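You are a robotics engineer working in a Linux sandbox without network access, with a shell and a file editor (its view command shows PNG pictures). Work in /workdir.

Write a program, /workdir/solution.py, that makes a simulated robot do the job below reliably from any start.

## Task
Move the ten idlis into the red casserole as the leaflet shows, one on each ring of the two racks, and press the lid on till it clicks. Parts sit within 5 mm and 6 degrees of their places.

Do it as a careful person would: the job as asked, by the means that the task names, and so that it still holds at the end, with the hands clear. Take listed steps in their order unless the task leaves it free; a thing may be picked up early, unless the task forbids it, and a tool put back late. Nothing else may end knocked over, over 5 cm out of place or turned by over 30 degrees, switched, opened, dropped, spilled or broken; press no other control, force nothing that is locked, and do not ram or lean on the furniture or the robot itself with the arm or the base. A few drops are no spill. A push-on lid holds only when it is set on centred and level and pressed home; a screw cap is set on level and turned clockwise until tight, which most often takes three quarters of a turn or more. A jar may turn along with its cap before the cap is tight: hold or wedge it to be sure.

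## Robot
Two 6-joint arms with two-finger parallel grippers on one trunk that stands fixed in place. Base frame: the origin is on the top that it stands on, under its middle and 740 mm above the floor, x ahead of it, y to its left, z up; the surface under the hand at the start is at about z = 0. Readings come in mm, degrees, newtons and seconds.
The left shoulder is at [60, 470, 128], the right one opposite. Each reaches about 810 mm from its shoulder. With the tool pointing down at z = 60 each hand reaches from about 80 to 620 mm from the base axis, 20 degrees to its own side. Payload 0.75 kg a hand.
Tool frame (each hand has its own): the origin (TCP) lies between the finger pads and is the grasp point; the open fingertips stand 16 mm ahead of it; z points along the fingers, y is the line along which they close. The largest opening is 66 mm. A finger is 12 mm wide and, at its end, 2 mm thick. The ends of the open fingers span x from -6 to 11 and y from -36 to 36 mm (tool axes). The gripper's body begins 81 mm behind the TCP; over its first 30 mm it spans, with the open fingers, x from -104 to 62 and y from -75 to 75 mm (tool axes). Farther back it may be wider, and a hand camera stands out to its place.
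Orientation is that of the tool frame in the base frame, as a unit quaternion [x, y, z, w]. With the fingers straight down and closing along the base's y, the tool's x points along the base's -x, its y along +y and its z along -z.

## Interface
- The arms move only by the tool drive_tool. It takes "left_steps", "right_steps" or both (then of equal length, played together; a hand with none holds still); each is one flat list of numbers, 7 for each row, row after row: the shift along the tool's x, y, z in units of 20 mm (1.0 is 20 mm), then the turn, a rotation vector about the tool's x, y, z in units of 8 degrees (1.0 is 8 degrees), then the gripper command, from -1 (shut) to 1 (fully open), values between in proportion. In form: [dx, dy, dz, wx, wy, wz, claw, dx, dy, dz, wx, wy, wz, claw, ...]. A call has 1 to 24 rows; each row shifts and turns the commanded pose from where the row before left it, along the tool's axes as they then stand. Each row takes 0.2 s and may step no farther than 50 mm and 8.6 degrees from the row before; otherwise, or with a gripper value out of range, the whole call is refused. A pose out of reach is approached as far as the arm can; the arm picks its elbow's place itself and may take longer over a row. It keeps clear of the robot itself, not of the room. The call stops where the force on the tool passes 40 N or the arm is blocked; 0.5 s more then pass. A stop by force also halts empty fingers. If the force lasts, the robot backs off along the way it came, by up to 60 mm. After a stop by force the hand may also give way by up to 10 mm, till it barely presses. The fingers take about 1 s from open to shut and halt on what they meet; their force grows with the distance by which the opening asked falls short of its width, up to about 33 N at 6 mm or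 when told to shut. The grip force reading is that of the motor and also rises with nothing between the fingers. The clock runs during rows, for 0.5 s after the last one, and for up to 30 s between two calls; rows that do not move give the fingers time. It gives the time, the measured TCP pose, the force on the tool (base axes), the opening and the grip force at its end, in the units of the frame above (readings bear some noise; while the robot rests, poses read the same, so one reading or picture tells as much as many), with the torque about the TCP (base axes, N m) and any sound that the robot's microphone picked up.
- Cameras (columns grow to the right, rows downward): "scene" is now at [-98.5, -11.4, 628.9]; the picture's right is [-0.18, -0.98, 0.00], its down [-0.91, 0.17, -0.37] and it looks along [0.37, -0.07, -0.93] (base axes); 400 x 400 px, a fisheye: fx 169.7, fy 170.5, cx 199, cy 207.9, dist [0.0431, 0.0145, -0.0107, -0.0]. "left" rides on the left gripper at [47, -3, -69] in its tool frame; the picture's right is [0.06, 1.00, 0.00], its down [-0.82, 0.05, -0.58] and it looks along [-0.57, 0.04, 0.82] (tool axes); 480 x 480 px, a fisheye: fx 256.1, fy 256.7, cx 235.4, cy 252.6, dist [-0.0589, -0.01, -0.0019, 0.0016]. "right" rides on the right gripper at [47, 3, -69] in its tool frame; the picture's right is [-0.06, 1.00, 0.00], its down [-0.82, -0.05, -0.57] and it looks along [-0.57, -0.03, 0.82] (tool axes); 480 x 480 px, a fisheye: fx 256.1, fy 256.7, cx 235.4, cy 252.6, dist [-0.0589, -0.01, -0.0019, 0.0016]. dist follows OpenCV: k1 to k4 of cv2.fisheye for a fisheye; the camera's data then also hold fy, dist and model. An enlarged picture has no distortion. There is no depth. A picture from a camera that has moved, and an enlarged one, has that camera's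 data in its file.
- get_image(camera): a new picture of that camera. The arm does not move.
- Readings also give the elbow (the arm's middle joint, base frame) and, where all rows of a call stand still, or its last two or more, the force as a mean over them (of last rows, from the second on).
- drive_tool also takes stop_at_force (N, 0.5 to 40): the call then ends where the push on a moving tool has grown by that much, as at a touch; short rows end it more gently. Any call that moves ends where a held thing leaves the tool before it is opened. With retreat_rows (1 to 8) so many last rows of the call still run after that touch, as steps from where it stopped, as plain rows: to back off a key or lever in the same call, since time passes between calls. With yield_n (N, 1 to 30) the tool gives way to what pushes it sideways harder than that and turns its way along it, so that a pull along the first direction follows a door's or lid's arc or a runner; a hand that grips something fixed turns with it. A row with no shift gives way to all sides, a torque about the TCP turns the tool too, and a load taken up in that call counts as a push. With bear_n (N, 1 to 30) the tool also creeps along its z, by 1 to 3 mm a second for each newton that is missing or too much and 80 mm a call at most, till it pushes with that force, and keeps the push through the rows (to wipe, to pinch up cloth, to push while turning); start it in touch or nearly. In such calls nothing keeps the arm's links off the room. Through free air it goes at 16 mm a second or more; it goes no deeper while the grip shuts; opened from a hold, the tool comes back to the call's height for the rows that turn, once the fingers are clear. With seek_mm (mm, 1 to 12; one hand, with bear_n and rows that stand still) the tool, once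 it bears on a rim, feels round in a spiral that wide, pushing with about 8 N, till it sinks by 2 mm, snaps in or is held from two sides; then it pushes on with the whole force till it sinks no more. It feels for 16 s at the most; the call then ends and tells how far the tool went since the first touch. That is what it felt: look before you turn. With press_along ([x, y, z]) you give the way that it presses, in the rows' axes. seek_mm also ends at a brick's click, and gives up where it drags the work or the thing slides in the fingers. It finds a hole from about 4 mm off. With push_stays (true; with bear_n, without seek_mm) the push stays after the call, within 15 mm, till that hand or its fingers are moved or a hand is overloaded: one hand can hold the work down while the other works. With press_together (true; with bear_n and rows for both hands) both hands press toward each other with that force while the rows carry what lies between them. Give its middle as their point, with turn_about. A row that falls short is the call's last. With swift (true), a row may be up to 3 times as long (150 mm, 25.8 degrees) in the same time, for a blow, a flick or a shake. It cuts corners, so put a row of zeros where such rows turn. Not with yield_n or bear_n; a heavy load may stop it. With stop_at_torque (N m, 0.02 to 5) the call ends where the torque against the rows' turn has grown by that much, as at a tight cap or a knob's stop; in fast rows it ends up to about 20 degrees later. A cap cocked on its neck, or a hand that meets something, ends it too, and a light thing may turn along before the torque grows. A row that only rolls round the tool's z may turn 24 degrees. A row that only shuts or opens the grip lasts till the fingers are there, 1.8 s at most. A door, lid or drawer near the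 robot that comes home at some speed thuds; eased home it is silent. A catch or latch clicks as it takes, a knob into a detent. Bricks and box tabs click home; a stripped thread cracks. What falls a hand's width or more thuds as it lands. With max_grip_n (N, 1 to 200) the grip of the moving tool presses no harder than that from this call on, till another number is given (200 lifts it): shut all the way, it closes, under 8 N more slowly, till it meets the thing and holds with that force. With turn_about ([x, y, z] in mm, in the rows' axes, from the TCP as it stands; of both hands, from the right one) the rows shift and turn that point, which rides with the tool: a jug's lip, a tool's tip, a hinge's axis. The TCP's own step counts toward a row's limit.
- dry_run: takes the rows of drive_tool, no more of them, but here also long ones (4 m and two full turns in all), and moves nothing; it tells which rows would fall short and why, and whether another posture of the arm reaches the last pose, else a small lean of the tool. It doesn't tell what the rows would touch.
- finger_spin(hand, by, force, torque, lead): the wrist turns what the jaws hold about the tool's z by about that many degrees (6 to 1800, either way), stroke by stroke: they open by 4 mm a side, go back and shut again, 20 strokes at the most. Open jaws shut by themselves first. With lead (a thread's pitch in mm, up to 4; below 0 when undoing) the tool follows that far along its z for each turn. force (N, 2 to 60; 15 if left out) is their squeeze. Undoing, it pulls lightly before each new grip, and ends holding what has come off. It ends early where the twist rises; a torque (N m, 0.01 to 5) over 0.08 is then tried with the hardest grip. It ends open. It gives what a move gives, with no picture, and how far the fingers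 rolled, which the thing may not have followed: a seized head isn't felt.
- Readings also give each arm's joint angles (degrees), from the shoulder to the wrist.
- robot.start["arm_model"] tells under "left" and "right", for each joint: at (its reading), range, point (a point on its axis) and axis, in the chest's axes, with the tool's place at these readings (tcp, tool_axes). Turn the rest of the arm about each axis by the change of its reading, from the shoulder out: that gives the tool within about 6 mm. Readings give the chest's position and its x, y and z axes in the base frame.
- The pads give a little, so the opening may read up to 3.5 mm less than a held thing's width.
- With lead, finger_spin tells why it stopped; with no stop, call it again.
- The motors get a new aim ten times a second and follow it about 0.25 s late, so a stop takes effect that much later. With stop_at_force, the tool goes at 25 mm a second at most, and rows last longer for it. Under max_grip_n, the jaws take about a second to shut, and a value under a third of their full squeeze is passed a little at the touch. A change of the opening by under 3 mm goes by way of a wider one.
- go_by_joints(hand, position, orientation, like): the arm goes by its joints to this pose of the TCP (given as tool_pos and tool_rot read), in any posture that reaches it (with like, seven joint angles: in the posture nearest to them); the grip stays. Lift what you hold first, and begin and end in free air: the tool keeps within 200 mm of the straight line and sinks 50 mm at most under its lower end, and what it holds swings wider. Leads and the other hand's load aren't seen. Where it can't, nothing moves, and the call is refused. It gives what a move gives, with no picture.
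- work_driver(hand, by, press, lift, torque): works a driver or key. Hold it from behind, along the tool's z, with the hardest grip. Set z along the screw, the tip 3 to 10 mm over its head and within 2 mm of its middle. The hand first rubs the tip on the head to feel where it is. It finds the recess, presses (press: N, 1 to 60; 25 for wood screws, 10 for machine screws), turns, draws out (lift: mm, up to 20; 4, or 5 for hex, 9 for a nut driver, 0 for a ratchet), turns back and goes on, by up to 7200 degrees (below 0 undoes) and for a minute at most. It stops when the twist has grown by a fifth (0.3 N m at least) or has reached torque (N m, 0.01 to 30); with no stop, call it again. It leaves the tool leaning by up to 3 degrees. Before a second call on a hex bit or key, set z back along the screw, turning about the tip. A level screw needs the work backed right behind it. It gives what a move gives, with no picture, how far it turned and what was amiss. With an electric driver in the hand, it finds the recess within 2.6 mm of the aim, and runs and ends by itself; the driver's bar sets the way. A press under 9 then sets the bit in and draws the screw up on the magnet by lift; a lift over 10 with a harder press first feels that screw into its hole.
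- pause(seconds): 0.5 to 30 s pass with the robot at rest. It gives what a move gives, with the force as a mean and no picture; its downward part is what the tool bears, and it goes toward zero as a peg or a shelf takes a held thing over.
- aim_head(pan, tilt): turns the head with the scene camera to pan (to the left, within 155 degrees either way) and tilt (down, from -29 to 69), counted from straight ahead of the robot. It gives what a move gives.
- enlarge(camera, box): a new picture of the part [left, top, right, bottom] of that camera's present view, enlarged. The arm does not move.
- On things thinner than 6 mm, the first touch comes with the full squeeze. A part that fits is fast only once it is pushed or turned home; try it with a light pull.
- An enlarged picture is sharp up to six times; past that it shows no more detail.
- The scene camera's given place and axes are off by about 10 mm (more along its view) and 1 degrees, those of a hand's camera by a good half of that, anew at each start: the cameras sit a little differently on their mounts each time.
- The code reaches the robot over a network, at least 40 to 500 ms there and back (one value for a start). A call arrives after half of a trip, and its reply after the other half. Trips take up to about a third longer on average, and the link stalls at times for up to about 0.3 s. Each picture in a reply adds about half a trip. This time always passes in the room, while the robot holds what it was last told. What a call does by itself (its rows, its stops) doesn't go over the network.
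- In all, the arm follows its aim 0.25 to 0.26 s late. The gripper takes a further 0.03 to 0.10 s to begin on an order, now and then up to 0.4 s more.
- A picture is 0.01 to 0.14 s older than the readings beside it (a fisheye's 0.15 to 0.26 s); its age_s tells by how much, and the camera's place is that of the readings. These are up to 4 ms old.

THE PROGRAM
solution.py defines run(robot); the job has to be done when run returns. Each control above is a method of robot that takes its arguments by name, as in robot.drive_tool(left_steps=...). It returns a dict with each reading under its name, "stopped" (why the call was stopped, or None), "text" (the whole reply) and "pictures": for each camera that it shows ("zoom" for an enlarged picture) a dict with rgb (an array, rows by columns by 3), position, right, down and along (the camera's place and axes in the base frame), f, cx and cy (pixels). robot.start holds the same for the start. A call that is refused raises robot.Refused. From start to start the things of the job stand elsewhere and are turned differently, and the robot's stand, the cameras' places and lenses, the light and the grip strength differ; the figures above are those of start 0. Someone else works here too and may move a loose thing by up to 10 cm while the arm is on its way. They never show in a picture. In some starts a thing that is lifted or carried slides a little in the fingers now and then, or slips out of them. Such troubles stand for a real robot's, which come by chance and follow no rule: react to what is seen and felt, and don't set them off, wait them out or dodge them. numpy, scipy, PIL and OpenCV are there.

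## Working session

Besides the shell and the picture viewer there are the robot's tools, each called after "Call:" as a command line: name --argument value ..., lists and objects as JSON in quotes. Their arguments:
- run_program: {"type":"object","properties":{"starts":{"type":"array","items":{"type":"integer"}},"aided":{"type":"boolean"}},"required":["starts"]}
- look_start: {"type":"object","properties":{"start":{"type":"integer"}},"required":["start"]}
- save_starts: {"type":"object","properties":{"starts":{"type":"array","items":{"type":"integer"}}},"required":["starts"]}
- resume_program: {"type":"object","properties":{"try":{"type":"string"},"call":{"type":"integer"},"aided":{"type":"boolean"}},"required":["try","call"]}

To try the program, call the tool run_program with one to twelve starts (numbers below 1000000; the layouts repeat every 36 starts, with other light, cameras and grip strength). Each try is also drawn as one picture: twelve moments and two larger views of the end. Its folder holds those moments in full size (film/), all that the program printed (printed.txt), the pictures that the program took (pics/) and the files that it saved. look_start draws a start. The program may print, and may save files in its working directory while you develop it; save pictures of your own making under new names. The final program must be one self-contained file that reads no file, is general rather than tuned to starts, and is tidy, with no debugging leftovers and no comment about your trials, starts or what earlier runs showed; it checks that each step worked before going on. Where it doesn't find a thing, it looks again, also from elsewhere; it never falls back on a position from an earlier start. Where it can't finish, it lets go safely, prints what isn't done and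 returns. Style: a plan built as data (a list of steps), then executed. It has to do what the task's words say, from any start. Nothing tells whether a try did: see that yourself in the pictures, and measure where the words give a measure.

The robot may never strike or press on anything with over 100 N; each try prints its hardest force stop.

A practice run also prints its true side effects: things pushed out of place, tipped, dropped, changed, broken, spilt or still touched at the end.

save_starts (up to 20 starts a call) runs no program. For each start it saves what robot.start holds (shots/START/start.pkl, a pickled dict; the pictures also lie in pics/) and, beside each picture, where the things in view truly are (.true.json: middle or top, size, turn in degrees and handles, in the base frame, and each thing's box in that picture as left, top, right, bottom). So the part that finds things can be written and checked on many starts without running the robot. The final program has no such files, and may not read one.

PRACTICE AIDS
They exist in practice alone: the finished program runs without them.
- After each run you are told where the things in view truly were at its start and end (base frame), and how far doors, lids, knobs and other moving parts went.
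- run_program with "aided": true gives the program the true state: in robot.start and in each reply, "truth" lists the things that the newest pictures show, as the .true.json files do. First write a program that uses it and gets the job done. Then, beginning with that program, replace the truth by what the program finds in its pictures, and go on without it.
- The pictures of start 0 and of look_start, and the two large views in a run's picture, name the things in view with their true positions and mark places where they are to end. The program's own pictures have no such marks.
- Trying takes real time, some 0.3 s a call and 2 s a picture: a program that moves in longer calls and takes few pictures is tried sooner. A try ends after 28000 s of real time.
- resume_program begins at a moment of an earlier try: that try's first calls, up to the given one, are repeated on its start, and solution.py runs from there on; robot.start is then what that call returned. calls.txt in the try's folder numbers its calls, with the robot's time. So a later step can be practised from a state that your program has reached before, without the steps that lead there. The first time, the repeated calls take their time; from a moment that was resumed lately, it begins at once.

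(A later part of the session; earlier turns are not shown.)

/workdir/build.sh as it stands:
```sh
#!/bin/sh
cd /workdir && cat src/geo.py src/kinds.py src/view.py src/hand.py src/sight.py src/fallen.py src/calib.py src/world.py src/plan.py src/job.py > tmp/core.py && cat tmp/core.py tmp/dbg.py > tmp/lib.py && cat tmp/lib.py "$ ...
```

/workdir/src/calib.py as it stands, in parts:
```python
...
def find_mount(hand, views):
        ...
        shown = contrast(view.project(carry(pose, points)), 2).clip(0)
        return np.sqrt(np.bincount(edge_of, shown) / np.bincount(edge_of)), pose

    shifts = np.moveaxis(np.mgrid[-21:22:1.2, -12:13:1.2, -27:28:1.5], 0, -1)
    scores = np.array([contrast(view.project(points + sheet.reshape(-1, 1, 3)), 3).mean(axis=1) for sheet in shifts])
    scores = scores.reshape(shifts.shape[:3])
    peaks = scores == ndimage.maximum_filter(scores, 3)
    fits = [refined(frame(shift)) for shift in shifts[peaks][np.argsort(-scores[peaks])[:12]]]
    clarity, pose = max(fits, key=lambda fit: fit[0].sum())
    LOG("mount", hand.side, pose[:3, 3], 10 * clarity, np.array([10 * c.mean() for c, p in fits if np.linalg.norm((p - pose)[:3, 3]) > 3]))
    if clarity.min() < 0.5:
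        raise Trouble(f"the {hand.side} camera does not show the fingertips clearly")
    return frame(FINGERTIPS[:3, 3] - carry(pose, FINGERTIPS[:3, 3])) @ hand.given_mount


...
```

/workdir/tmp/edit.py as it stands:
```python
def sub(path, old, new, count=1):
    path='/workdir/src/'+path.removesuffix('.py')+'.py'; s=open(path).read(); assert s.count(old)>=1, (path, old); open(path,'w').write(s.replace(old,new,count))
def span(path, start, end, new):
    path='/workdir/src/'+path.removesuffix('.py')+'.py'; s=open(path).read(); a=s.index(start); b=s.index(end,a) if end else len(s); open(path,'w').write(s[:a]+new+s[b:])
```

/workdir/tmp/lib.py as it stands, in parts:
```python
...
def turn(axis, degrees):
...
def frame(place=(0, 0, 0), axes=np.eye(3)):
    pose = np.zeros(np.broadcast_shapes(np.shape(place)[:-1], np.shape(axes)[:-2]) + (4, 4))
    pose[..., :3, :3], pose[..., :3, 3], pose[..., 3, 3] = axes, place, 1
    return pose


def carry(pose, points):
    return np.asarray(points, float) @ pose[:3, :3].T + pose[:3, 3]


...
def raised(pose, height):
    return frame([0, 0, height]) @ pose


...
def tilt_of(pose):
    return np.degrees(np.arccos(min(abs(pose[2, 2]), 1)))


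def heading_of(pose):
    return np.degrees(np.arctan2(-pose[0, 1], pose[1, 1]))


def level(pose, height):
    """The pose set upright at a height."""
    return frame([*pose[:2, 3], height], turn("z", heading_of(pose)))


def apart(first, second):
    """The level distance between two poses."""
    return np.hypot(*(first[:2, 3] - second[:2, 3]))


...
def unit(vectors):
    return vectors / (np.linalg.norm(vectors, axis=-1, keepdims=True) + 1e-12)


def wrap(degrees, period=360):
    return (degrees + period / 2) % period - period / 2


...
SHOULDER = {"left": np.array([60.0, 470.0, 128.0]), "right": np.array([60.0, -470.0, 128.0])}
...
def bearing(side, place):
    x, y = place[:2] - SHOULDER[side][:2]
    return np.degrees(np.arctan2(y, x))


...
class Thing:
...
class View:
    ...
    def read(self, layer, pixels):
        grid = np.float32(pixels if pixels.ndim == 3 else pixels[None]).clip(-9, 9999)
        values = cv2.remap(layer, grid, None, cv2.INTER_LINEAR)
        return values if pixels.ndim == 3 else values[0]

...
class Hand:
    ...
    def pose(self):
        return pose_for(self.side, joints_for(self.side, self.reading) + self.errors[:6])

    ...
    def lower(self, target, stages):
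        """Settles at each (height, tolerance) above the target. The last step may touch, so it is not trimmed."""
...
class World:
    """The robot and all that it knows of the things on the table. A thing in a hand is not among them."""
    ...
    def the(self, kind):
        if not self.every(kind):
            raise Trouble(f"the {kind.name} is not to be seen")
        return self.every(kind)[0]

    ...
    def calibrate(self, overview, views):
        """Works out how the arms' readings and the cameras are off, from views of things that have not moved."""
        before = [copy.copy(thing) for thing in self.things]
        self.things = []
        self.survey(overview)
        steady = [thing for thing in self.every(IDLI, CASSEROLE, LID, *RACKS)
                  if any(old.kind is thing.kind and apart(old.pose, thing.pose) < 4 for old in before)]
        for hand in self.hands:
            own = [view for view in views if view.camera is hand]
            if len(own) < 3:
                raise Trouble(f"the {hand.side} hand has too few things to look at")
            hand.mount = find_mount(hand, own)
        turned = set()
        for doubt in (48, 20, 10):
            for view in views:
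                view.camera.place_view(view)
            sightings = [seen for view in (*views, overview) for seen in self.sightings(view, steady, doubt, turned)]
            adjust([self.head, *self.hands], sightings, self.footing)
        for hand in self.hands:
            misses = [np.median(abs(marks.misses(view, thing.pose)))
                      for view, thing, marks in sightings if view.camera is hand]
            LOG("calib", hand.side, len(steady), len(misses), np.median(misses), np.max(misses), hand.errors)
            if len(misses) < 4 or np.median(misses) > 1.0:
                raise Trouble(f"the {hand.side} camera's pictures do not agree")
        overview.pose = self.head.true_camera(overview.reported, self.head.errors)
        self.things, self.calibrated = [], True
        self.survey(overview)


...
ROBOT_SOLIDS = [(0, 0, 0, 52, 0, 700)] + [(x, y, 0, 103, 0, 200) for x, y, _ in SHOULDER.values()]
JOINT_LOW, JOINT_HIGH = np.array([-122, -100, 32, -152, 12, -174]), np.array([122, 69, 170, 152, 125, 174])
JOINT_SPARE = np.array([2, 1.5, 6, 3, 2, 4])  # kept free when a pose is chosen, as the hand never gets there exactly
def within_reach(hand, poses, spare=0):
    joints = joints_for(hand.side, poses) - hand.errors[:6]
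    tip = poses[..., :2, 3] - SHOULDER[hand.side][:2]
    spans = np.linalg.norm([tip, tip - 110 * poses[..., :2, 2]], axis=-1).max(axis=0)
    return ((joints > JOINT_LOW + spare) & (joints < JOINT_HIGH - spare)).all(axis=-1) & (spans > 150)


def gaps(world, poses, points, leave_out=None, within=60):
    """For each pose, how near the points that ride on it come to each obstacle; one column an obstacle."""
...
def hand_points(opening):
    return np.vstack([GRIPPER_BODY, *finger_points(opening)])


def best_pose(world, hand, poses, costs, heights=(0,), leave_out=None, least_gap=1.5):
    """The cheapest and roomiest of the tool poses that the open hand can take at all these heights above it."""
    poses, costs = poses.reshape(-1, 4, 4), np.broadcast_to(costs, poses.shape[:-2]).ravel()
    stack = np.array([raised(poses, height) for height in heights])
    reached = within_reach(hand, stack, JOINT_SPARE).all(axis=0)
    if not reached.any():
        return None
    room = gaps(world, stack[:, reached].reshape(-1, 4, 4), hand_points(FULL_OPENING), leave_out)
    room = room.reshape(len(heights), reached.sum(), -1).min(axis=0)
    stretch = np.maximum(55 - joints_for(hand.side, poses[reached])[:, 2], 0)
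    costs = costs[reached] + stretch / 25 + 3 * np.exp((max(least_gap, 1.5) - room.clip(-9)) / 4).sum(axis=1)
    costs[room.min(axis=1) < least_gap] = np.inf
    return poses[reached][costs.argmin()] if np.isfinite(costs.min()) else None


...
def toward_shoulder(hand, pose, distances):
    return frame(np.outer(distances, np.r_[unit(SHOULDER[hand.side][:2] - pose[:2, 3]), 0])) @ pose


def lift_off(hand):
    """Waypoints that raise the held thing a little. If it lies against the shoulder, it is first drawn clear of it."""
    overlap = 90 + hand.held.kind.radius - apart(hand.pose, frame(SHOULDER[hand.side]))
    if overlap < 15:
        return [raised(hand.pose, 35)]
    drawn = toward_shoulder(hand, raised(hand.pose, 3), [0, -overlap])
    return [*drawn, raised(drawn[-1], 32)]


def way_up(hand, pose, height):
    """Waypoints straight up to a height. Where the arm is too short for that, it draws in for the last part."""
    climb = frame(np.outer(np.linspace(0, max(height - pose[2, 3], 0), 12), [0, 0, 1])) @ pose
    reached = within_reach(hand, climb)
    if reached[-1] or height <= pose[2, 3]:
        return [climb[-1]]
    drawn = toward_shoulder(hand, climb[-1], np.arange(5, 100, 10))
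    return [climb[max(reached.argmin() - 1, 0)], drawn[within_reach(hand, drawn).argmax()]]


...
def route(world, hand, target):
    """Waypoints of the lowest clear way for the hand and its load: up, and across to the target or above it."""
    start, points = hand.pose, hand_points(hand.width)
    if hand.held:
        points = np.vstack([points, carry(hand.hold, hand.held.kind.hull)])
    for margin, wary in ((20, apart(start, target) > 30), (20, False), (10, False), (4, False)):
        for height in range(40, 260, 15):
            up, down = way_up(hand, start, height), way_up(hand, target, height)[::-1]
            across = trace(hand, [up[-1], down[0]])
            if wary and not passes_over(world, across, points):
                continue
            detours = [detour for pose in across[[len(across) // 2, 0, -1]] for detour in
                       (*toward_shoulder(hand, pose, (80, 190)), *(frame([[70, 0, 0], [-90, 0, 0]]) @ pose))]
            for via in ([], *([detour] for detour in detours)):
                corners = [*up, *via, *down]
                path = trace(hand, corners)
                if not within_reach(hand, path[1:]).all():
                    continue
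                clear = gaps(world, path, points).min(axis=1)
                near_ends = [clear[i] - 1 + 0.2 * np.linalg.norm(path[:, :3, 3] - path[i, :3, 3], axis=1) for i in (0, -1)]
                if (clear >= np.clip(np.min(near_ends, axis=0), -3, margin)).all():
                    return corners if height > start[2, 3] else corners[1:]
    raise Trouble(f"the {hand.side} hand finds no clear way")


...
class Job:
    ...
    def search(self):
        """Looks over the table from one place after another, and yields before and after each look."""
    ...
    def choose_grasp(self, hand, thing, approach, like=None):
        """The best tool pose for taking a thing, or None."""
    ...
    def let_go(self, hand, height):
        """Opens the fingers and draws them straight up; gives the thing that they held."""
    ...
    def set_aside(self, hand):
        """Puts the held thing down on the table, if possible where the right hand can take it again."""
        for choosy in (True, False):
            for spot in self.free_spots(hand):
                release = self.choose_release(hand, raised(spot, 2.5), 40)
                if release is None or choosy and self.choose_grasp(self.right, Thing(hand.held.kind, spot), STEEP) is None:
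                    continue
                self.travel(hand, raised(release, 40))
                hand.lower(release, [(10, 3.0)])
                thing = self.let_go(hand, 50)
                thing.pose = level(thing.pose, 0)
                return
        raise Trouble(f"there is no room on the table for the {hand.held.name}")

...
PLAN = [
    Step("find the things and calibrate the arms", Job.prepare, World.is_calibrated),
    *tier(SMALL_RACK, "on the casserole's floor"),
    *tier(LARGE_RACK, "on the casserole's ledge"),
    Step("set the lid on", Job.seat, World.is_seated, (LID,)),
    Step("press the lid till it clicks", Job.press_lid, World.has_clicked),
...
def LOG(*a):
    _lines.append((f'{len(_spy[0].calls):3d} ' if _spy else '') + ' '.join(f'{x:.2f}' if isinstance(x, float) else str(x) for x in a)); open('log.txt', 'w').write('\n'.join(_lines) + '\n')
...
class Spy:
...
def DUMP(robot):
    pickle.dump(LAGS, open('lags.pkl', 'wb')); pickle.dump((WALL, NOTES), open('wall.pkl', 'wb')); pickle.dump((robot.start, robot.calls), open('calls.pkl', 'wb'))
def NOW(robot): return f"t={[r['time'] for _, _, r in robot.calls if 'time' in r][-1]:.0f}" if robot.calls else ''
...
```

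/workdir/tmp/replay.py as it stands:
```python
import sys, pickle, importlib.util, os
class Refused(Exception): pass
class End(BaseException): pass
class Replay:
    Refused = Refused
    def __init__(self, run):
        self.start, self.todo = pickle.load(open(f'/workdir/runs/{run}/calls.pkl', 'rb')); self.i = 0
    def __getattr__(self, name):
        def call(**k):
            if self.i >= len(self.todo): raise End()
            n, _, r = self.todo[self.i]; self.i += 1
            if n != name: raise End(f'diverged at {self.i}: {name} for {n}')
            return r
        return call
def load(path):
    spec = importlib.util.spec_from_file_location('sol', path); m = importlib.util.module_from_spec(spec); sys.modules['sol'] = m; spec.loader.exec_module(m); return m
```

```bash
cd /workdir/tmp; python - <<'E'
from edit import *
sub('calib', "    clarity, pose = max(fits, key=lambda fit: fit[0].sum())\n", "    clarity, pose = max(fits, key=lambda fit: fit[0].mean() + fit[0].min())\n")
sub('job', """                hand.lower(release, [(10, 3.0)])
                thing = self.let_go(hand, 50)
                thing.pose = level(thing.pose, 0)
                return
""", """                try:
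                    return hand.lower(release, [(10, 3.0)])
                finally:  # also if it has met the table a little early
                    if (hand.pose - release)[2, 3] < 12:
                        thing = self.let_go(hand, 50)
                        thing.pose = level(thing.pose, 0)
""")
sub('world', "np.median(misses) > 1.0:", "np.median(misses) > 0.8 or abs(hand.errors[6:]).max() > 2:")
E
cat > m11.py <<'E'
# development only: for resumed runs; builds a start from new pictures
_run = run
def run(robot):
    robot = Spy(robot)
    start = dict(robot.pause(seconds=0.5)); start['pictures'] = {c: robot.get_image(camera=c)['pictures'][c] for c in ('scene', 'left', 'right')}
    robot.start = start
    try:
        _run(robot)
    except Exception:
        import traceback; print(traceback.format_exc()[-900:])
    print(NOW(robot), len(robot.calls), 'calls')
    DUMP(robot)
_bears = World.bears
World.bears = lambda self, kind, count: count == 5 or _bears(self, kind, count)
PLAN[:] = [step for step in PLAN if 'idli' not in step.title]
ATTEMPTS = 8
E
cd ..; ./build.sh tmp/m11.py; sed -n 1,60p src/sight.py; sed -n 50,60p runs/027_start83/calls.txt
```

```text
# ---------------------------------------------------------------- finding things

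LEAFLET_WIDTH, LEAFLET_DEPTH, LEAFLET_HEIGHT = 420.0, 193.0, 265.0
TABLE, TABLE_HALF = frame([400, -130, 0]), 820.0
ROUGH = np.array([15, 15, 8, 1.5, 1.5, 20])
LEVEL = np.array([15, 15, 2, 0.3, 0.3, 20])
FLAT = np.array([15, 15, 0.3, 0.3, 0.3, 20])
UPRIGHT = np.array([15, 15, 8, 0.3, 0.3, 20])
SEATED = np.array([4, 4, 2, 0.4, 0.4, 3])
ASKEW = np.array([15, 15, 15, 10, 10, 20])


class Head:
    """The scene camera. It gives one sharp view of the table, stitched from enlarged parts."""
    PARTS = ([195, 110, 355, 270], [60, 120, 205, 265], [140, 180, 260, 300], [140, 110, 260, 230])
    error_spread = np.array([10, 10, 12, 1, 1, 1])

    def __init__(self, robot):
        self.robot, self.errors, self.whole = robot, np.zeros(6), None

    def aim(self):
        self.robot.aim_head(pan=0, tilt=55)
        self.whole = View(self.robot.get_image(camera="scene")["pictures"]["scene"])

    def true_camera(self, reported, errors):
        return nudged(reported, errors)

    def look_at(self, pose):
        x, y = self.whole.project(pose[:3, 3]).round().astype(int).tolist()
        return View(self.robot.enlarge(camera="scene", box=[x - 70, y - 70, x + 70, y + 70])["pictures"]["zoom"], self)

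    def look(self):
        focal, size, middle = 480.0, (1400, 800), np.array([620.0, 400.0])
        rgb, filled = np.zeros(size[::-1] + (3,), np.float32), np.zeros(size[::-1], bool)
        for box in self.PARTS:
            part = self.robot.enlarge(camera="scene", box=box)["pictures"]["zoom"]
            grow = focal / part["f"]
            warp = np.c_[grow * np.eye(2), middle - grow * np.array([part["cx"], part["cy"]])]
            piece = cv2.warpAffine(np.float32(part["rgb"]), warp, size, flags=cv2.INTER_CUBIC,
                                   borderMode=cv2.BORDER_REPLICATE)
            covered = cv2.warpAffine(np.ones(np.shape(part["rgb"])[:2], np.float32), warp, size) > 0.99
            if (covered & filled).any():
                piece *= rgb[covered & filled].mean(axis=0) / piece[covered & filled].mean(axis=0)
            rgb[covered], filled = piece[covered], filled | covered
        view = View(dict(part, rgb=rgb, f=focal, cx=middle[0], cy=middle[1]), self)
        view.clear = np.float32(filled)
        return view


def knob_kind(view, pose):
    """Tells the racks, by their red or black knobs, from the steamer plates with their grey posts."""
    knob = colours_on(view, pose, np.vstack([circle(radius, z, 12) for radius in (2, 6) for z in (10, 18, 26)]))
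    face = colours_on(view, pose, circle(40, 3, 24))
    if not len(knob) or not len(face):
        return None
    if np.percentile(redness(knob), 75) > 0.25:
        return LARGE_RACK
    return SMALL_RACK if np.percentile(knob.mean(axis=1), 25) < 0.42 * np.median(face) else PLATE
50 91.6 s pause
51 94.0 s drive_tool
52 94.4 s enlarge
53 94.9 s enlarge
54 95.5 s enlarge
55 96.0 s enlarge
56 101.1 s drive_tool
57 101.5 s get_image
58 102.9 s drive_tool
59 103.3 s get_image
60 105.8 s pause
```

Call:
resume_program --try "027_start83" --call 56 --aided true

```text
start 83: the program ran to its end; ended at 374 s after 156 calls; force stops 0; side effects: none; picture: runs/030_start83/film.png
truly, at the start (base frame, mm): red casserole middle [350.0, -150.0, 45.0], turned -90.0 degrees; small rack middle [238.0, -397.0, 16.0], turned -91.0 degrees; small idli middle [154.0, -122.0, 12.0], turned 88.0 degrees; small idli middle [241.0, 271.0, 12.0], turned -85.0 degrees; small idli middle [137.0, 174.0, 12.0], turned -53.0 degrees; small idli middle [476.0, 81.0, 12.0], turned -159.0 degrees; small idli middle [525.0, -234.0, 12.0], turned 62.0 degrees; large rack middle [633.0, -516.0, 16.0], turned -4.0 degrees; small idli middle [343.0, 289.0, 12.0], turned -161.0 degrees; small idli middle [618.0, 381.0, 12.0], turned 152.0 degrees; small idli middle [402.0, 400.0, 12.0], turned -112.0 degrees; small idli middle [642.0, 203.0, 12.0], turned -103.0 degrees; small idli middle [527.0, -27.0, 12.0], turned 88.0 degrees; red lid middle [312.0, -665.0, 27.0], turned -96.0 degrees; muslin-lined steamer plate middle [315.0, 105.0, 17.0], turned -90.0 degrees; muslin-lined steamer plate middle [505.0, 235.0, 17.0], turned -90.0 degrees
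truly, at the end (base frame, mm): red casserole middle [357.0, -142.0, 45.0], turned -89.0 degrees; small rack middle [357.0, -143.0, 26.0], turned -90.0 degrees; small idli middle [154.0, -122.0, 12.0], turned 88.0 degrees; small idli middle [241.0, 271.0, 12.0], turned -85.0 degrees; small idli middle [137.0, 174.0, 12.0], turned -53.0 degrees; small idli middle [476.0, 81.0, 12.0], turned -159.0 degrees; small idli middle [525.0, -234.0, 12.0], turned 62.0 degrees; large rack middle [357.0, -142.0, 62.0], turned 54.0 degrees; small idli middle [343.0, 289.0, 12.0], turned -161.0 degrees; small idli middle [618.0, 381.0, 12.0], turned 152.0 degrees; small idli middle [402.0, 400.0, 12.0], turned -112.0 degrees; small idli middle [642.0, 203.0, 12.0], turned -103.0 degrees; small idli middle [527.0, -27.0, 12.0], turned 88.0 degrees; red lid middle [357.0, -142.0, 109.0], turned -12.0 degrees; muslin-lined steamer plate middle [505.0, 235.0, 17.0], turned -90.0 degrees; muslin-lined steamer plate middle [315.0, 105.0, 17.0], turned -90.0 degrees
While trying to set the small rack on the casserole's floor: the casserole has been moved
t=374 156 calls
```

```bash
cd /workdir; cut -c1-170 runs/030_start83/log.txt | head -80
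```

```text
  4 start
  4 STEP find the things and calibrate the arms t=102
 12 survey {'casserole': 1, 'lid': 1, 'small rack': 1, 'large rack': 1, 'steamer plate': 2, 'idli': 9} 9 0
 16    glance 0.40 2.22
 19    glance 0.60 0.76
 31    glance 0.54 0.88
 44 survey {'casserole': 1, 'lid': 1, 'small rack': 1, 'large rack': 1, 'steamer plate': 2, 'idli': 9} 9 0
 44 mount left [ 9.3  2.4 -9. ] [12.2 12.2 12.1 12.2 12.2 12.2] [10.1 10.   8.6  8.1  9.6  8.8  8.7  7.6  9.   6.5  6.2]
 44 mount right [ 3.4  0.2 -6.1] [12.1 12.2 12.  12.2 11.2 11.6] [10.   9.9  8.2 10.   8.3  7.3  8.8  8.2  8.7  8.   6.3]
 44 calib left 13 9 0.39 0.45 [-0.4  0.1  0.2  2.3 -0.5 -1.9 -0.6  0.2 -0.1]
 44 calib right 13 9 0.21 0.37 [ 2.   0.  -0.  -4.4 -2.1  0.7  0.  -0.7 -0. ]
 44 survey {'casserole': 1, 'lid': 1, 'small rack': 1, 'large rack': 1, 'steamer plate': 2, 'idli': 9} 9 0
 44 STEP set the small rack on the casserole's floor t=173
 46    glance 1.00 0.35
 47    rack 117 [0, 1, 2, 4] [ 172.8 -376.7    1.2] 0.18 off [ 5.8 -1.7  0.7]
 48    settle right 51.37 [0.8 0.2 1. ]
 49    follow small rack 0.91 0.79 [0, 1, 2, 4] [ 0.1  0.2 -0.2  0.  -0.  -0. ]
 50    settle right 32.37 [-0.4  0.   0.3]
 51    final right 25.37 [0.2 1.  0.6]
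 52 grasp small rack right 15.00 19.91
 54    follow small rack 0.55 1.00 [2, 3, 4] [ 0.2  0.9 -0.5  2.9 -2.9 -0.7]
 54 hold 15.00 [ 4.6 -0.2  8.8] off [ 5.7 -1.3  1.2] (np.float64(4.2), [4])
 56    glance 1.00 10.36
 56 TROUBLE the casserole has been moved
 62 survey {'casserole': 1, 'lid': 1, 'large rack': 1, 'steamer plate': 2, 'idli': 9} 9 0
 64    glance 1.00 0.18
 66    settle right 36.64 [ 0.4 -0.2 -0.6]
 67    final right 26.64 [ 0.7 -0.1 -0.3]
 68    opened [-0.9 -0.4 -1.4]
 74 survey {'casserole': 1, 'lid': 1, 'small rack': 1, 'large rack': 1, 'steamer plate': 2, 'idli': 9} 9 0
 76    saw casserole 0.81 1.00 [ 360.  -141.4   -0. ] off [ 3.   0.7 -0. ]
 76 STEP set the small rack on the casserole's floor t=232
 78    saw casserole 0.81 1.00 [ 359.9 -141.6   -0. ] off [ 2.9  0.6 -0. ]
 80    glance 1.00 0.18
 82    rack 146 [0, 1, 2, 3, 4] [ 400.9 -402.7    0.4] 0.29 off [ 5.8  1.2 -0.1]
 83    settle right 52.96 [-0.3 -0.4 -0.3]
 84    follow small rack 0.91 0.99 [0, 1, 2, 3, 4] [-0.   0.1  0.1  0.   0.   0. ]
 85    settle right 33.96 [ 0.5  0.1 -0.2]
 86    final right 26.96 [-0.5 -0.  -0.6]
 87 grasp small rack right 14.60 9.92
 89    follow small rack 0.54 0.98 [2, 3, 4] [-0.1 -0.2  0.1  0.3 -0.5  0.7]
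 89 hold 14.60 [ 2.9 -0.2  7.1] off [6.3 0.7 0.5] (np.float64(0.4), [0])
 91    glance 0.62 0.04
 92    follow small rack 0.53 0.99 [2, 3, 4] [ 0.  -0.   0.  -0.  -0.   0.1]
 92 hold 14.60 [ 2.9 -0.2  7.1] off [ 3.4  1.1 -0.4] (np.float64(0.6), [1])
 93    settle right 122.92 [-0.3 -0.7 -2. ]
 94    settle right 84.92 [ 0.1  0.3 -0.9]
 95    settle right 64.92 [-0.7  0.3 -0.2]
 96    settle right 44.92 [-0.9  0.6  0.1]
 97    final right 36.92 [ 0.5 -0.2 -1. ]
 98    opened [-0.1 -0.1 -0.4]
100    rack 150 [0, 1, 2, 3, 4] [ 360.8 -141.4    9.9] 0.24 off [ 3.8  1.6 -0.6]
100 SEATED small rack [ 0.9  0.2 -0.1  0.  -0.2  0.1] True
100 STEP set the large rack on the casserole's ledge t=270
102    saw casserole 0.79 1.00 [ 360.  -141.2   -0.1] off [ 2.9  1.  -0. ]
102    ring 150 [0, 1, 2, 3, 4] [ 0.1 -0.3 -0.4  0.1  0.1 -0. ] off [ 3.9  1.7 -1. ]
102    found []
102 tier small rack [0, 1, 2, 3, 4] 0 []
104    rack 148 [0, 1, 2, 3, 4] [ 639.7 -512.4   -0.8] 0.46 off [ 6.7  3.5 -1.3]
105    settle right 51.78 [-1.   1.3 -1.1]
106    follow large rack 0.86 0.99 [0, 1, 2, 3, 4] [-0.4  0.2  0.   0.  -0.   0. ]
107    settle right 32.78 [ 0.4  1.8 -0.5]
108    settle right 32.78 [ 0.6  1.2 -0.8]
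109    final right 25.78 [ 0.2  1.6 -1.5]
110 grasp large rack right 14.60 9.77
112    follow large rack 0.51 0.99 [1, 2, 3] [ 0.7  1.  -0.1  0.1 -0.2  0.2]
112 hold 14.60 [ 2.6 -0.2  5.1] off [ 6.2  2.7 -0.6] (np.float64(0.6), [0])
114    glance 0.54 0.05
115    follow large rack 0.51 0.99 [1, 2, 3] [-0. -0. -0. -0.  0.  0.]
115 hold 14.60 [ 2.6 -0.2  5.1] off [ 3.9  1.2 -0.6] (np.float64(0.4), [1])
116    settle right 120.97 [ 1.2 -0.6 -1. ]
117    settle right 120.97 [ 0.4 -0.6 -1.3]
118    settle right 98.97 [0.1 0.4 0.3]
119    settle right 78.97 [-0.1  0.2 -1. ]
120    final right 70.97 [-0.2  0.2  0.7]
121    opened [ 0.1  0.  -0.4]
123    rack 150 [0, 1, 2, 3, 4] [ 360.3 -140.6   46.1] 0.13 off [ 4.3  1.4 -0.4]
123 SEATED large rack [ 0.3  0.7  0.1 -0.1 -0.1 72.3] True
123 STEP set the lid on t=313
125    saw casserole 0.81 1.00 [ 359.8 -141.5   -0.1] off [ 2.7  0.8 -0. ]
```

View /workdir/runs/030_start83/film.png

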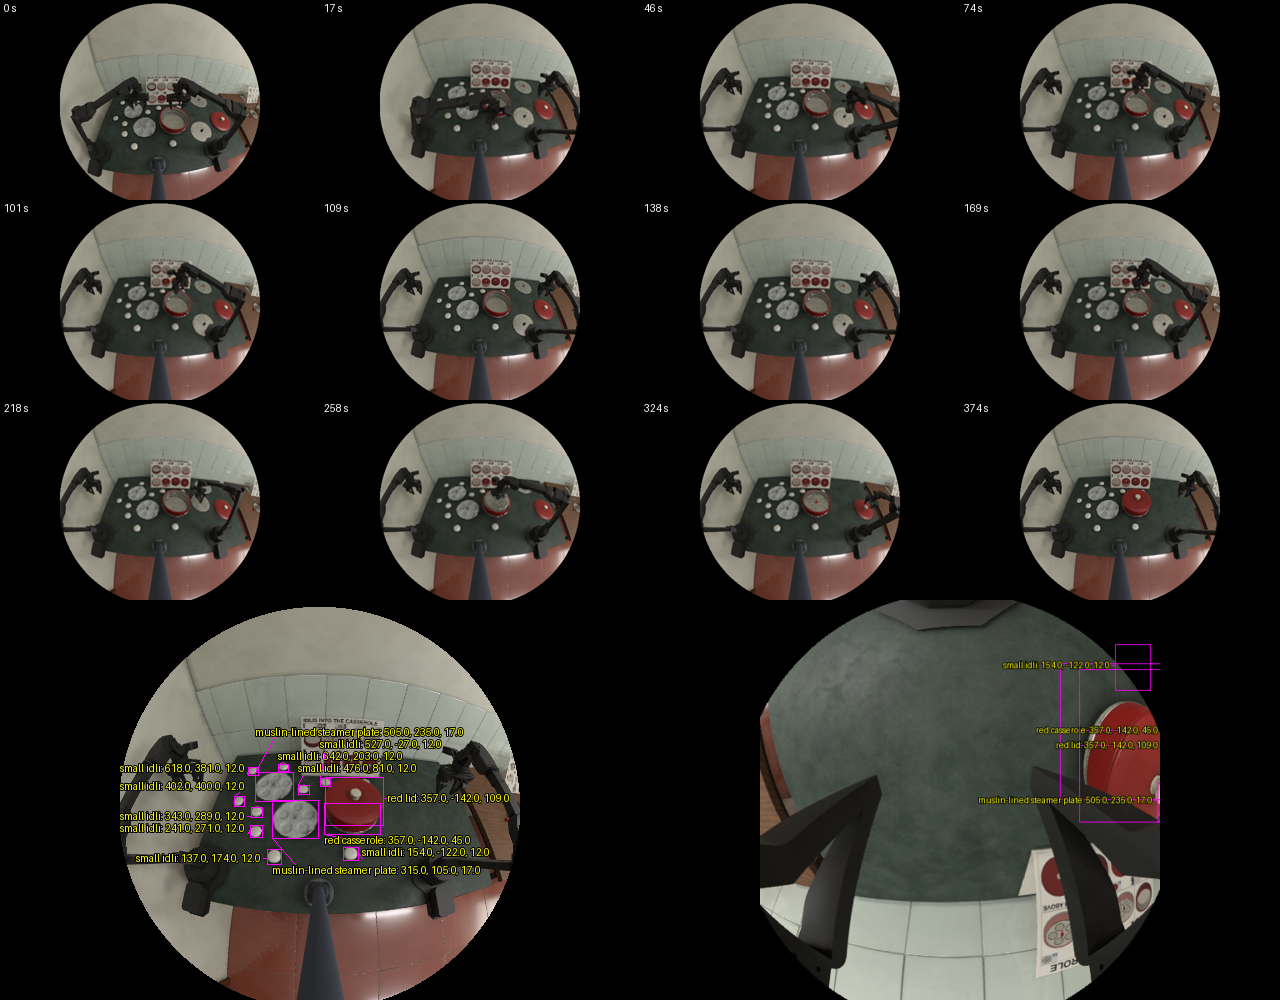

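```bash
cd /workdir; python - <<'E'
import glob,re,numpy as np
rows=[]
for f in sorted(glob.glob('runs/0[23]*/log.txt')):
    L=open(f).read().split('\n'); pos=None
    for i,l in enumerate(L):
        m=re.search(r'   rack \d+ \[.*?\] \[(.*?)\] .* off \[(.*?)\]',l)
        if m: pos=np.array(m[1].split(),float)-np.array(m[2].split(),float)
        if 'grasp small rack' in l and pos is not None:
            r=np.hypot(pos[0]-60,pos[1]+470)
            if r<215: rows.append((round(r),round(np.degrees(np.arctan2(pos[1]+470,pos[0]-60))),f[5:16],l[4:],L[i+1][-36:],L[i+2][-26:]))
for r in sorted(rows): print(*r)
E
```

```text
143 42 030_start83 grasp small rack right 15.00 19.91 , 4] [ 0.2  0.9 -0.5  2.9 -2.9 -0.7] .2] (np.float64(4.2), [4])
179 11 023_start66 grasp small rack right 14.40 4.84 , 3] [ 0.7 -0.5  0.8 -0.  -4.5  2. ]  6. ] off [ 1.  -0.6 -0.3]
179 11 024_start66 grasp small rack right 14.50 5.09 , 4] [-0.1  1.6  0.5  2.  -4.1 -0.9]  5.9] off [ 0.5 -0.6 -0.7]
179 11 025_start66 grasp small rack right 14.80 5.12 , 3] [ 0.1 -1.2  0.9 -0.2 -4.3  1.8]  6.3] off [ 1.3 -0.8 -0.7]
188 65 023_start53 grasp small rack right 15.00 9.98 , 4] [ 0.3  0.2  0.1  3.3 -0.7 -0.3]  7.2] off [-2.7 -3.   0.6]
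188 65 024_start53 grasp small rack right 15.00 10.21 , 4] [-0.   0.4  0.3  3.8 -0.8 -0.5]  7.6] off [-3.8 -3.3  0.9]
188 65 025_start53 grasp small rack right 14.60 10.22 , 4] [ 1.1  1.  -0.2  3.7 -4.1 -1.1]  8. ] off [-3.5 -4.   0.3]
188 65 029_start89 grasp small rack right 15.00 9.97 , 4] [ 0.7  0.  -0.   3.5 -0.6  0.1] .4] (np.float64(4.2), [4])
192 22 020_start47 grasp small rack right 14.50 9.99 , 4] [ 0.2 -0.3 -0.1  1.2 -2.6  0.4]  7.1] off [ 6.5 -0.3  0.9]
193 22 029_start83 grasp small rack right 14.60 9.96 , 4] [-0.1  0.7  0.1  1.7 -3.5  0.9] .6] (np.float64(4.3), [4])
198 18 020_start39 grasp small rack right 14.60 9.94 , 4] [-0.2  0.3  0.1  1.2 -2.7  1.4] .2  7.5] off [2.9 0.8 0.1]
198 18 023_start39 grasp small rack right 14.50 10.02 , 4] [-0.2 -0.4  0.8  1.4 -3.   1.5]  6.6] off [ 2.7 -0.3 -0.2]
198 18 024_start39 grasp small rack right 14.60 10.13 , 4] [-0.4  0.4 -0.   1.3 -2.6  1.1]  7.8] off [ 1.7 -1.   0.5]
198 18 025_start39 grasp small rack right 14.60 10.06 , 4] [-0.5  0.2  0.6  1.6 -3.1  1.4]  7.1] off [ 2.9 -0.2 -0.1]
198 18 026_start75 grasp small rack right 14.60 9.89 , 4] [ 0.7 -0.2  0.6  0.9 -2.7  1.5] .2  6.4] off [0.7 0.6 0.4]
202 9 022_start61 grasp small rack right 15.00 9.91 , 4] [ 0.6 -0.1  0.1  0.4 -2.8  0. ]  7.5] off [-1.6 -0.7  0. ]
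205 13 026_start78 grasp small rack right 14.70 10.04 , 4] [ 1.  -0.2  0.1  0.8 -2.7 -1. ]  8.1] off [-3.7 -0.   0.8]
208 16 026_start74 grasp small rack right 14.90 10.02 , 4] [-0.3  1.4  0.4  0.9 -3.2 -2. ]  5.4] off [ 1.2 -2.  -0.7]
210 14 022_start62 grasp small rack right 15.10 10.09 , 4] [ 0.6  1.   0.5  0.8 -2.6 -0.6] .1  8.5] off [0.1 3.5 0.8]
211 58 020_start49 grasp small rack right 15.20 9.83 , 4] [-0.1  0.  -0.2  0.4 -0.4 -0.2]  7.7] off [ 6.4  3.1 -0.7]
211 58 022_start49 grasp small rack right 14.90 10.00 , 4] [-0.2 -0.1 -0.2  0.2 -0.2 -0. ]  6.9] off [ 6.3  3.1 -0.4]
211 58 027_start85 grasp small rack right 15.20 9.92 , 4] [ 0.6 -0.6  0.1  0.2 -0.1 -0.1] .5] (np.float64(0.2), [0])
```

```bash
cd /workdir/tmp; python - <<'E'
from edit import *
span('plan', "def lift_off(hand):", "def way_up(", '''def lift_off(world, hand):
    """Waypoints that raise the held thing a little. If it lies against the arm's foot, it is first drawn clear."""
    shoulder, low = frame(SHOULDER[hand.side]), raised(hand.pose, 2)
    overlap = FOOT_RADIUS + hand.held.kind.radius - apart(low @ hand.hold, shoulder)
    if overlap <= 0:
        return [raised(hand.pose, 35)]
    swings = np.arange(-30.0, 31, 3)
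    ends = shoulder @ frame(axes=turn("z", swings)) @ np.linalg.inv(shoulder) @ toward_shoulder(hand, low, [-overlap])
    end = ends[(gaps(world, ends, laden_points(hand)).clip(None, 15).sum(axis=1) - abs(swings) / 3).argmax()]
    LOG("   draw", overlap, (end - low)[:3, 3], np.sort(gaps(world, end[None], laden_points(hand))[0])[:4])
    return [low, end, raised(end, 33)]


''')
sub('plan', """def best_pose(world""", """def laden_points(hand):
    load = [carry(hand.hold, hand.held.kind.hull)] if hand.held else []
    return np.vstack([hand_points(hand.width), *load])


def best_pose(world""")
sub('plan', """    start, points = hand.pose, hand_points(hand.width)
    if hand.held:
        points = np.vstack([points, carry(hand.hold, hand.held.kind.hull)])
""", """    start, points = hand.pose, laden_points(hand)
""")
sub('plan', """JOINT_LOW, JOINT_HIGH =""", """FOOT_RADIUS = 121.0  # of the plate that each arm stands on, with some room to spare
JOINT_LOW, JOINT_HIGH =""")
sub('job', "lift_off(hand)", "lift_off(world, hand)")
E
cd ..; ./build.sh tmp/m11.py; cd tmp; cat > t23.py <<'E'
from replay import *
import json
os.makedirs('rp',exist_ok=True); os.chdir('rp')
S=load('/workdir/tmp/lib.py'); np=S.np
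L=[]; S.LOG=lambda *a:L.append(a)
class Rob:
    def __init__(s,n): s.start=pickle.load(open(f'/workdir/shots/{n}/start.pkl','rb'))
rng=np.random.default_rng(0)
for n in range(36):
  for moved in (0,1):
    job=S.Job(Rob(n)); w=job.world; h=job.right
    for t in json.load(open(f'/workdir/shots/{n}/pics/000_scene.true.json'))['things']:
        k=[k for k in S.COUNTS if k.name in t['name']]
        if k: w.things.append(S.Thing(k[0],S.frame([*t['centre'][:2],t['foot_top_z'][0]])))
    rack=w.the(S.SMALL_RACK)
    if moved:
        if n%2: continue
        d=S.unit(S.SHOULDER['right'][:2]-rack.pose[:2,3]); rack.pose[:2,3]+=d*rng.uniform(50,100)
    r=S.apart(rack.pose,S.frame(S.SHOULDER['right']))
    if r>221: continue
    g=job.choose_grasp(h,rack,S.BY_KNOB); a='k'
    if g is None: g=job.choose_grasp(h,rack,S.BY_KNOB_CRAMPED); a='c'
    if g is None: print(n,moved,round(r),'NO GRASP'); continue
    h.reading=g; h.held=rack; h.hold=np.linalg.inv(g)@rack.pose; h.width=15; w.things.remove(rack)
    wp=S.lift_off(w,h); print(n,moved,round(r),a,round(S.tilt_of(g)),round(S.wrap(S.heading_of(g)-S.bearing('right',g[:3,3]))),*L[-1][2:],S.within_reach(h,np.array(wp)))
E
python t23.py
```

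```text
0 1 182 k 5 -29 [39.4  5.2  0. ] [ 8.  18.4 40.3 46.5] [ True  True  True]
2 0 208 k 10 0 [13.   3.7  0. ] [ 8.  18.2 48.2 48.2] [ True  True  True]
2 1 144 c 25 0 [74.1 21.1  0. ] [ 8.  18.2 47.7 48.2] [ True  True  True]
3 0 198 k 10 0 [22.1  7.   0. ] [ 8.  18.5 30.7 30.7] [ True  True  True]
6 0 205 k 10 0 [16.1  3.6  0. ] [ 8.  18.  52.1 52.1] [ True  True  True]
6 1 154 k 30 -130 [65.6 15.   0. ] [ 8.  18.  46.  51.9] [ True  True  True]
8 1 172 k 5 -29 [47.6 11.7  0. ] [ 8.  18.  21.8 30.2] [ True  True  True]
10 0 219 k 10 0 [2.2 1.3 0. ] [ 8.  18.1 38.8 41.9] [ True  True  True]
10 1 123 c 35 0 [85.7 48.   0. ] [ 8.  18.1 22.3 35. ] [ True  True  True]
11 0 192 k 10 -30 [27.  10.9  0. ] [ 8.  18.  28.5 28.5] [ True  True  True]
12 1 149 c 20 0 [69.8 20.3  0. ] [ 8.  18.3 40.5 49.7] [ True  True  True]
13 0 211 k 10 0 [5.5 8.8 0. ] [ 8.  18.  66.8 66.8] [ True  True  True]
14 1 156 k 30 130 [62.5 19.   0. ] [ 8.  18.4 44.7 44.7] [ True  True  True]
16 1 205 k 10 0 [16.6  3.1  0. ] [ 8.  18.2 32.5 41.5] [ True  True  True]
17 0 188 k 10 -30 [24.6 24.7  0. ] [ 8.  18.  18.8 26.8] [ True  True  True]
18 1 136 c 30 0 [83.8 15.7  0. ] [ 8.  18.2 37.6 46.8] [ True  True  True]
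19 0 219 k 10 0 [0.2 2.3 0. ] [  8.   18.  102.2 102.2] [ True  True  True]
20 1 177 k 5 -29 [43.2  9.7  0. ] [ 8.  18.  39.4 46.2] [ True  True  True]
22 1 183 k 5 29 [36.1 12.6  0. ] [ 8.  18.3 48.7 48.7] [ True  True  True]
24 1 130 c 35 0 [85.9 32.6  0. ] [ 8.  18.  18.4 32.7] [ True  True  True]
25 0 202 k 10 0 [19.   2.9  0. ] [  8.   18.5  56.4 382.5] [ True  True  True]
26 0 210 k 10 0 [11.1  2.7  0. ] [ 8.  18.  55.5 55.5] [ True  True  True]
26 1 158 k 30 130 [61.4 14.9  0. ] [ 8.  18.  55.6 55.6] [ True  True  True]
30 0 179 k 5 -29 [41.8  7.4  0. ] [ 8.  18.2 72.9 72.9] [ True  True  True]
30 1 120 c 35 0 [99.5 18.7  0. ] [ 8.  18.2 66.1 72.5] [ True  True  True]
32 1 189 k 10 -30 [32.3  3.8  0. ] [ 8.  18.2 27.8 36.7] [ True  True  True]
34 1 190 k 10 -30 [31.2  6.4  0. ] [ 8.  18.  50.4 59.8] [ True  True  True]
```

Call:
resume_program --try "027_start83" --call 56 --aided true

```text
start 83: the program ran to its end; ended at 352 s after 141 calls; force stops 0; side effects: none; picture: runs/031_start83/film.png
truly, at the start (base frame, mm): red casserole middle [350.0, -150.0, 45.0], turned -90.0 degrees; small rack middle [238.0, -397.0, 16.0], turned -91.0 degrees; small idli middle [154.0, -122.0, 12.0], turned 88.0 degrees; small idli middle [241.0, 271.0, 12.0], turned -85.0 degrees; small idli middle [137.0, 174.0, 12.0], turned -53.0 degrees; small idli middle [476.0, 81.0, 12.0], turned -159.0 degrees; small idli middle [525.0, -234.0, 12.0], turned 62.0 degrees; large rack middle [633.0, -516.0, 16.0], turned -4.0 degrees; small idli middle [343.0, 289.0, 12.0], turned -161.0 degrees; small idli middle [618.0, 381.0, 12.0], turned 152.0 degrees; small idli middle [402.0, 400.0, 12.0], turned -112.0 degrees; small idli middle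 [642.0, 203.0, 12.0], turned -103.0 degrees; small idli middle [527.0, -27.0, 12.0], turned 88.0 degrees; red lid middle [312.0, -665.0, 27.0], turned -96.0 degrees; muslin-lined steamer plate middle [315.0, 105.0, 17.0], turned -90.0 degrees; muslin-lined steamer plate middle [505.0, 235.0, 17.0], turned -90.0 degrees
truly, at the end (base frame, mm): red casserole middle [350.0, -151.0, 45.0], turned -90.0 degrees; small rack middle [349.0, -150.0, 26.0], turned -19.0 degrees; small idli middle [154.0, -122.0, 12.0], turned 88.0 degrees; small idli middle [241.0, 271.0, 12.0], turned -85.0 degrees; small idli middle [137.0, 174.0, 12.0], turned -53.0 degrees; small idli middle [476.0, 81.0, 12.0], turned -159.0 degrees; small idli middle [525.0, -234.0, 12.0], turned 62.0 degrees; large rack middle [350.0, -151.0, 62.0], turned 53.0 degrees; small idli middle [343.0, 289.0, 12.0], turned -161.0 degrees; small idli middle [618.0, 381.0, 12.0], turned 152.0 degrees; small idli middle [402.0, 400.0, 12.0], turned -112.0 degrees; small idli middle [642.0, 203.0, 12.0], turned -103.0 degrees; small idli middle [527.0, -27.0, 12.0], turned 88.0 degrees; red lid middle [350.0, -151.0, 109.0], turned -12.0 degrees; muslin-lined steamer plate middle [505.0, 235.0, 17.0], turned -90.0 degrees; muslin-lined steamer plate middle [315.0, 105.0, 17.0], turned -90.0 degrees
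t=352 141 calls
```

```bash
cd /workdir; sed -n 11,32p runs/031_start83/log.txt | cut -c1-170; rm -f runs/029_*/calls.pkl runs/027_*/calls.pkl runs/030_*/calls.pkl tmp/cal_*.pkl; ./build.sh tmp/m9.py
```

```text
 44 calib right 13 9 0.22 0.38 [ 2.   0.  -0.1 -4.4 -2.   0.7  0.  -0.7 -0. ]
 44 survey {'casserole': 1, 'lid': 1, 'small rack': 1, 'large rack': 1, 'steamer plate': 2, 'idli': 9} 9 0
 44 STEP set the small rack on the casserole's floor t=173
 46    glance 1.00 0.26
 47    rack 117 [0, 1, 2, 4] [ 173.  -376.7    1.2] 0.17 off [ 5.9 -1.7  0.7]
 48    settle right 51.31 [-0.1  0.6  1.2]
 49    follow small rack 0.90 0.79 [0, 1, 2, 4] [ 0.1  0.2 -0.2  0.   0.  -0. ]
 50    settle right 32.31 [-0.   0.5  0.8]
 51    final right 25.31 [ 0.2 -0.2  0.8]
 52 grasp small rack right 14.90 20.08
 52    draw 74.82 [89.3 -2.7  0. ] [ 8.9 18.  24.1 24.1]
 54    follow small rack 0.55 1.00 [2, 3, 4] [ 0.1 -0.2 -0.4  0.  -0.1  0. ]
 54 hold 14.90 [ 4.  -0.2  7.8] off [ 5.3 -0.5  1. ] (np.float64(0.6), [0])
 56    glance 1.00 0.16
 58    settle right 36.40 [ 0.5 -0.4 -0.3]
 59    final right 26.40 [-0.3 -0.6 -0.1]
 60    opened [-0.3 -0.  -0.3]
 63    saw casserole 0.78 1.00 [ 353.2 -149.4    0.3] off [3.2 0.7 0.1]
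 65    glance 1.00 0.20
 67    rack 146 [0, 1, 2, 3, 4] [ 414.9 -403.1    0.5] 0.30 off [6.9 0.9 0. ]
 68    settle right 53.09 [-0.5  0.5  0.2]
 69    follow small rack 0.85 0.99 [0, 1, 2, 3, 4] [-0. -0. -0. -0.  0.  0.]
```

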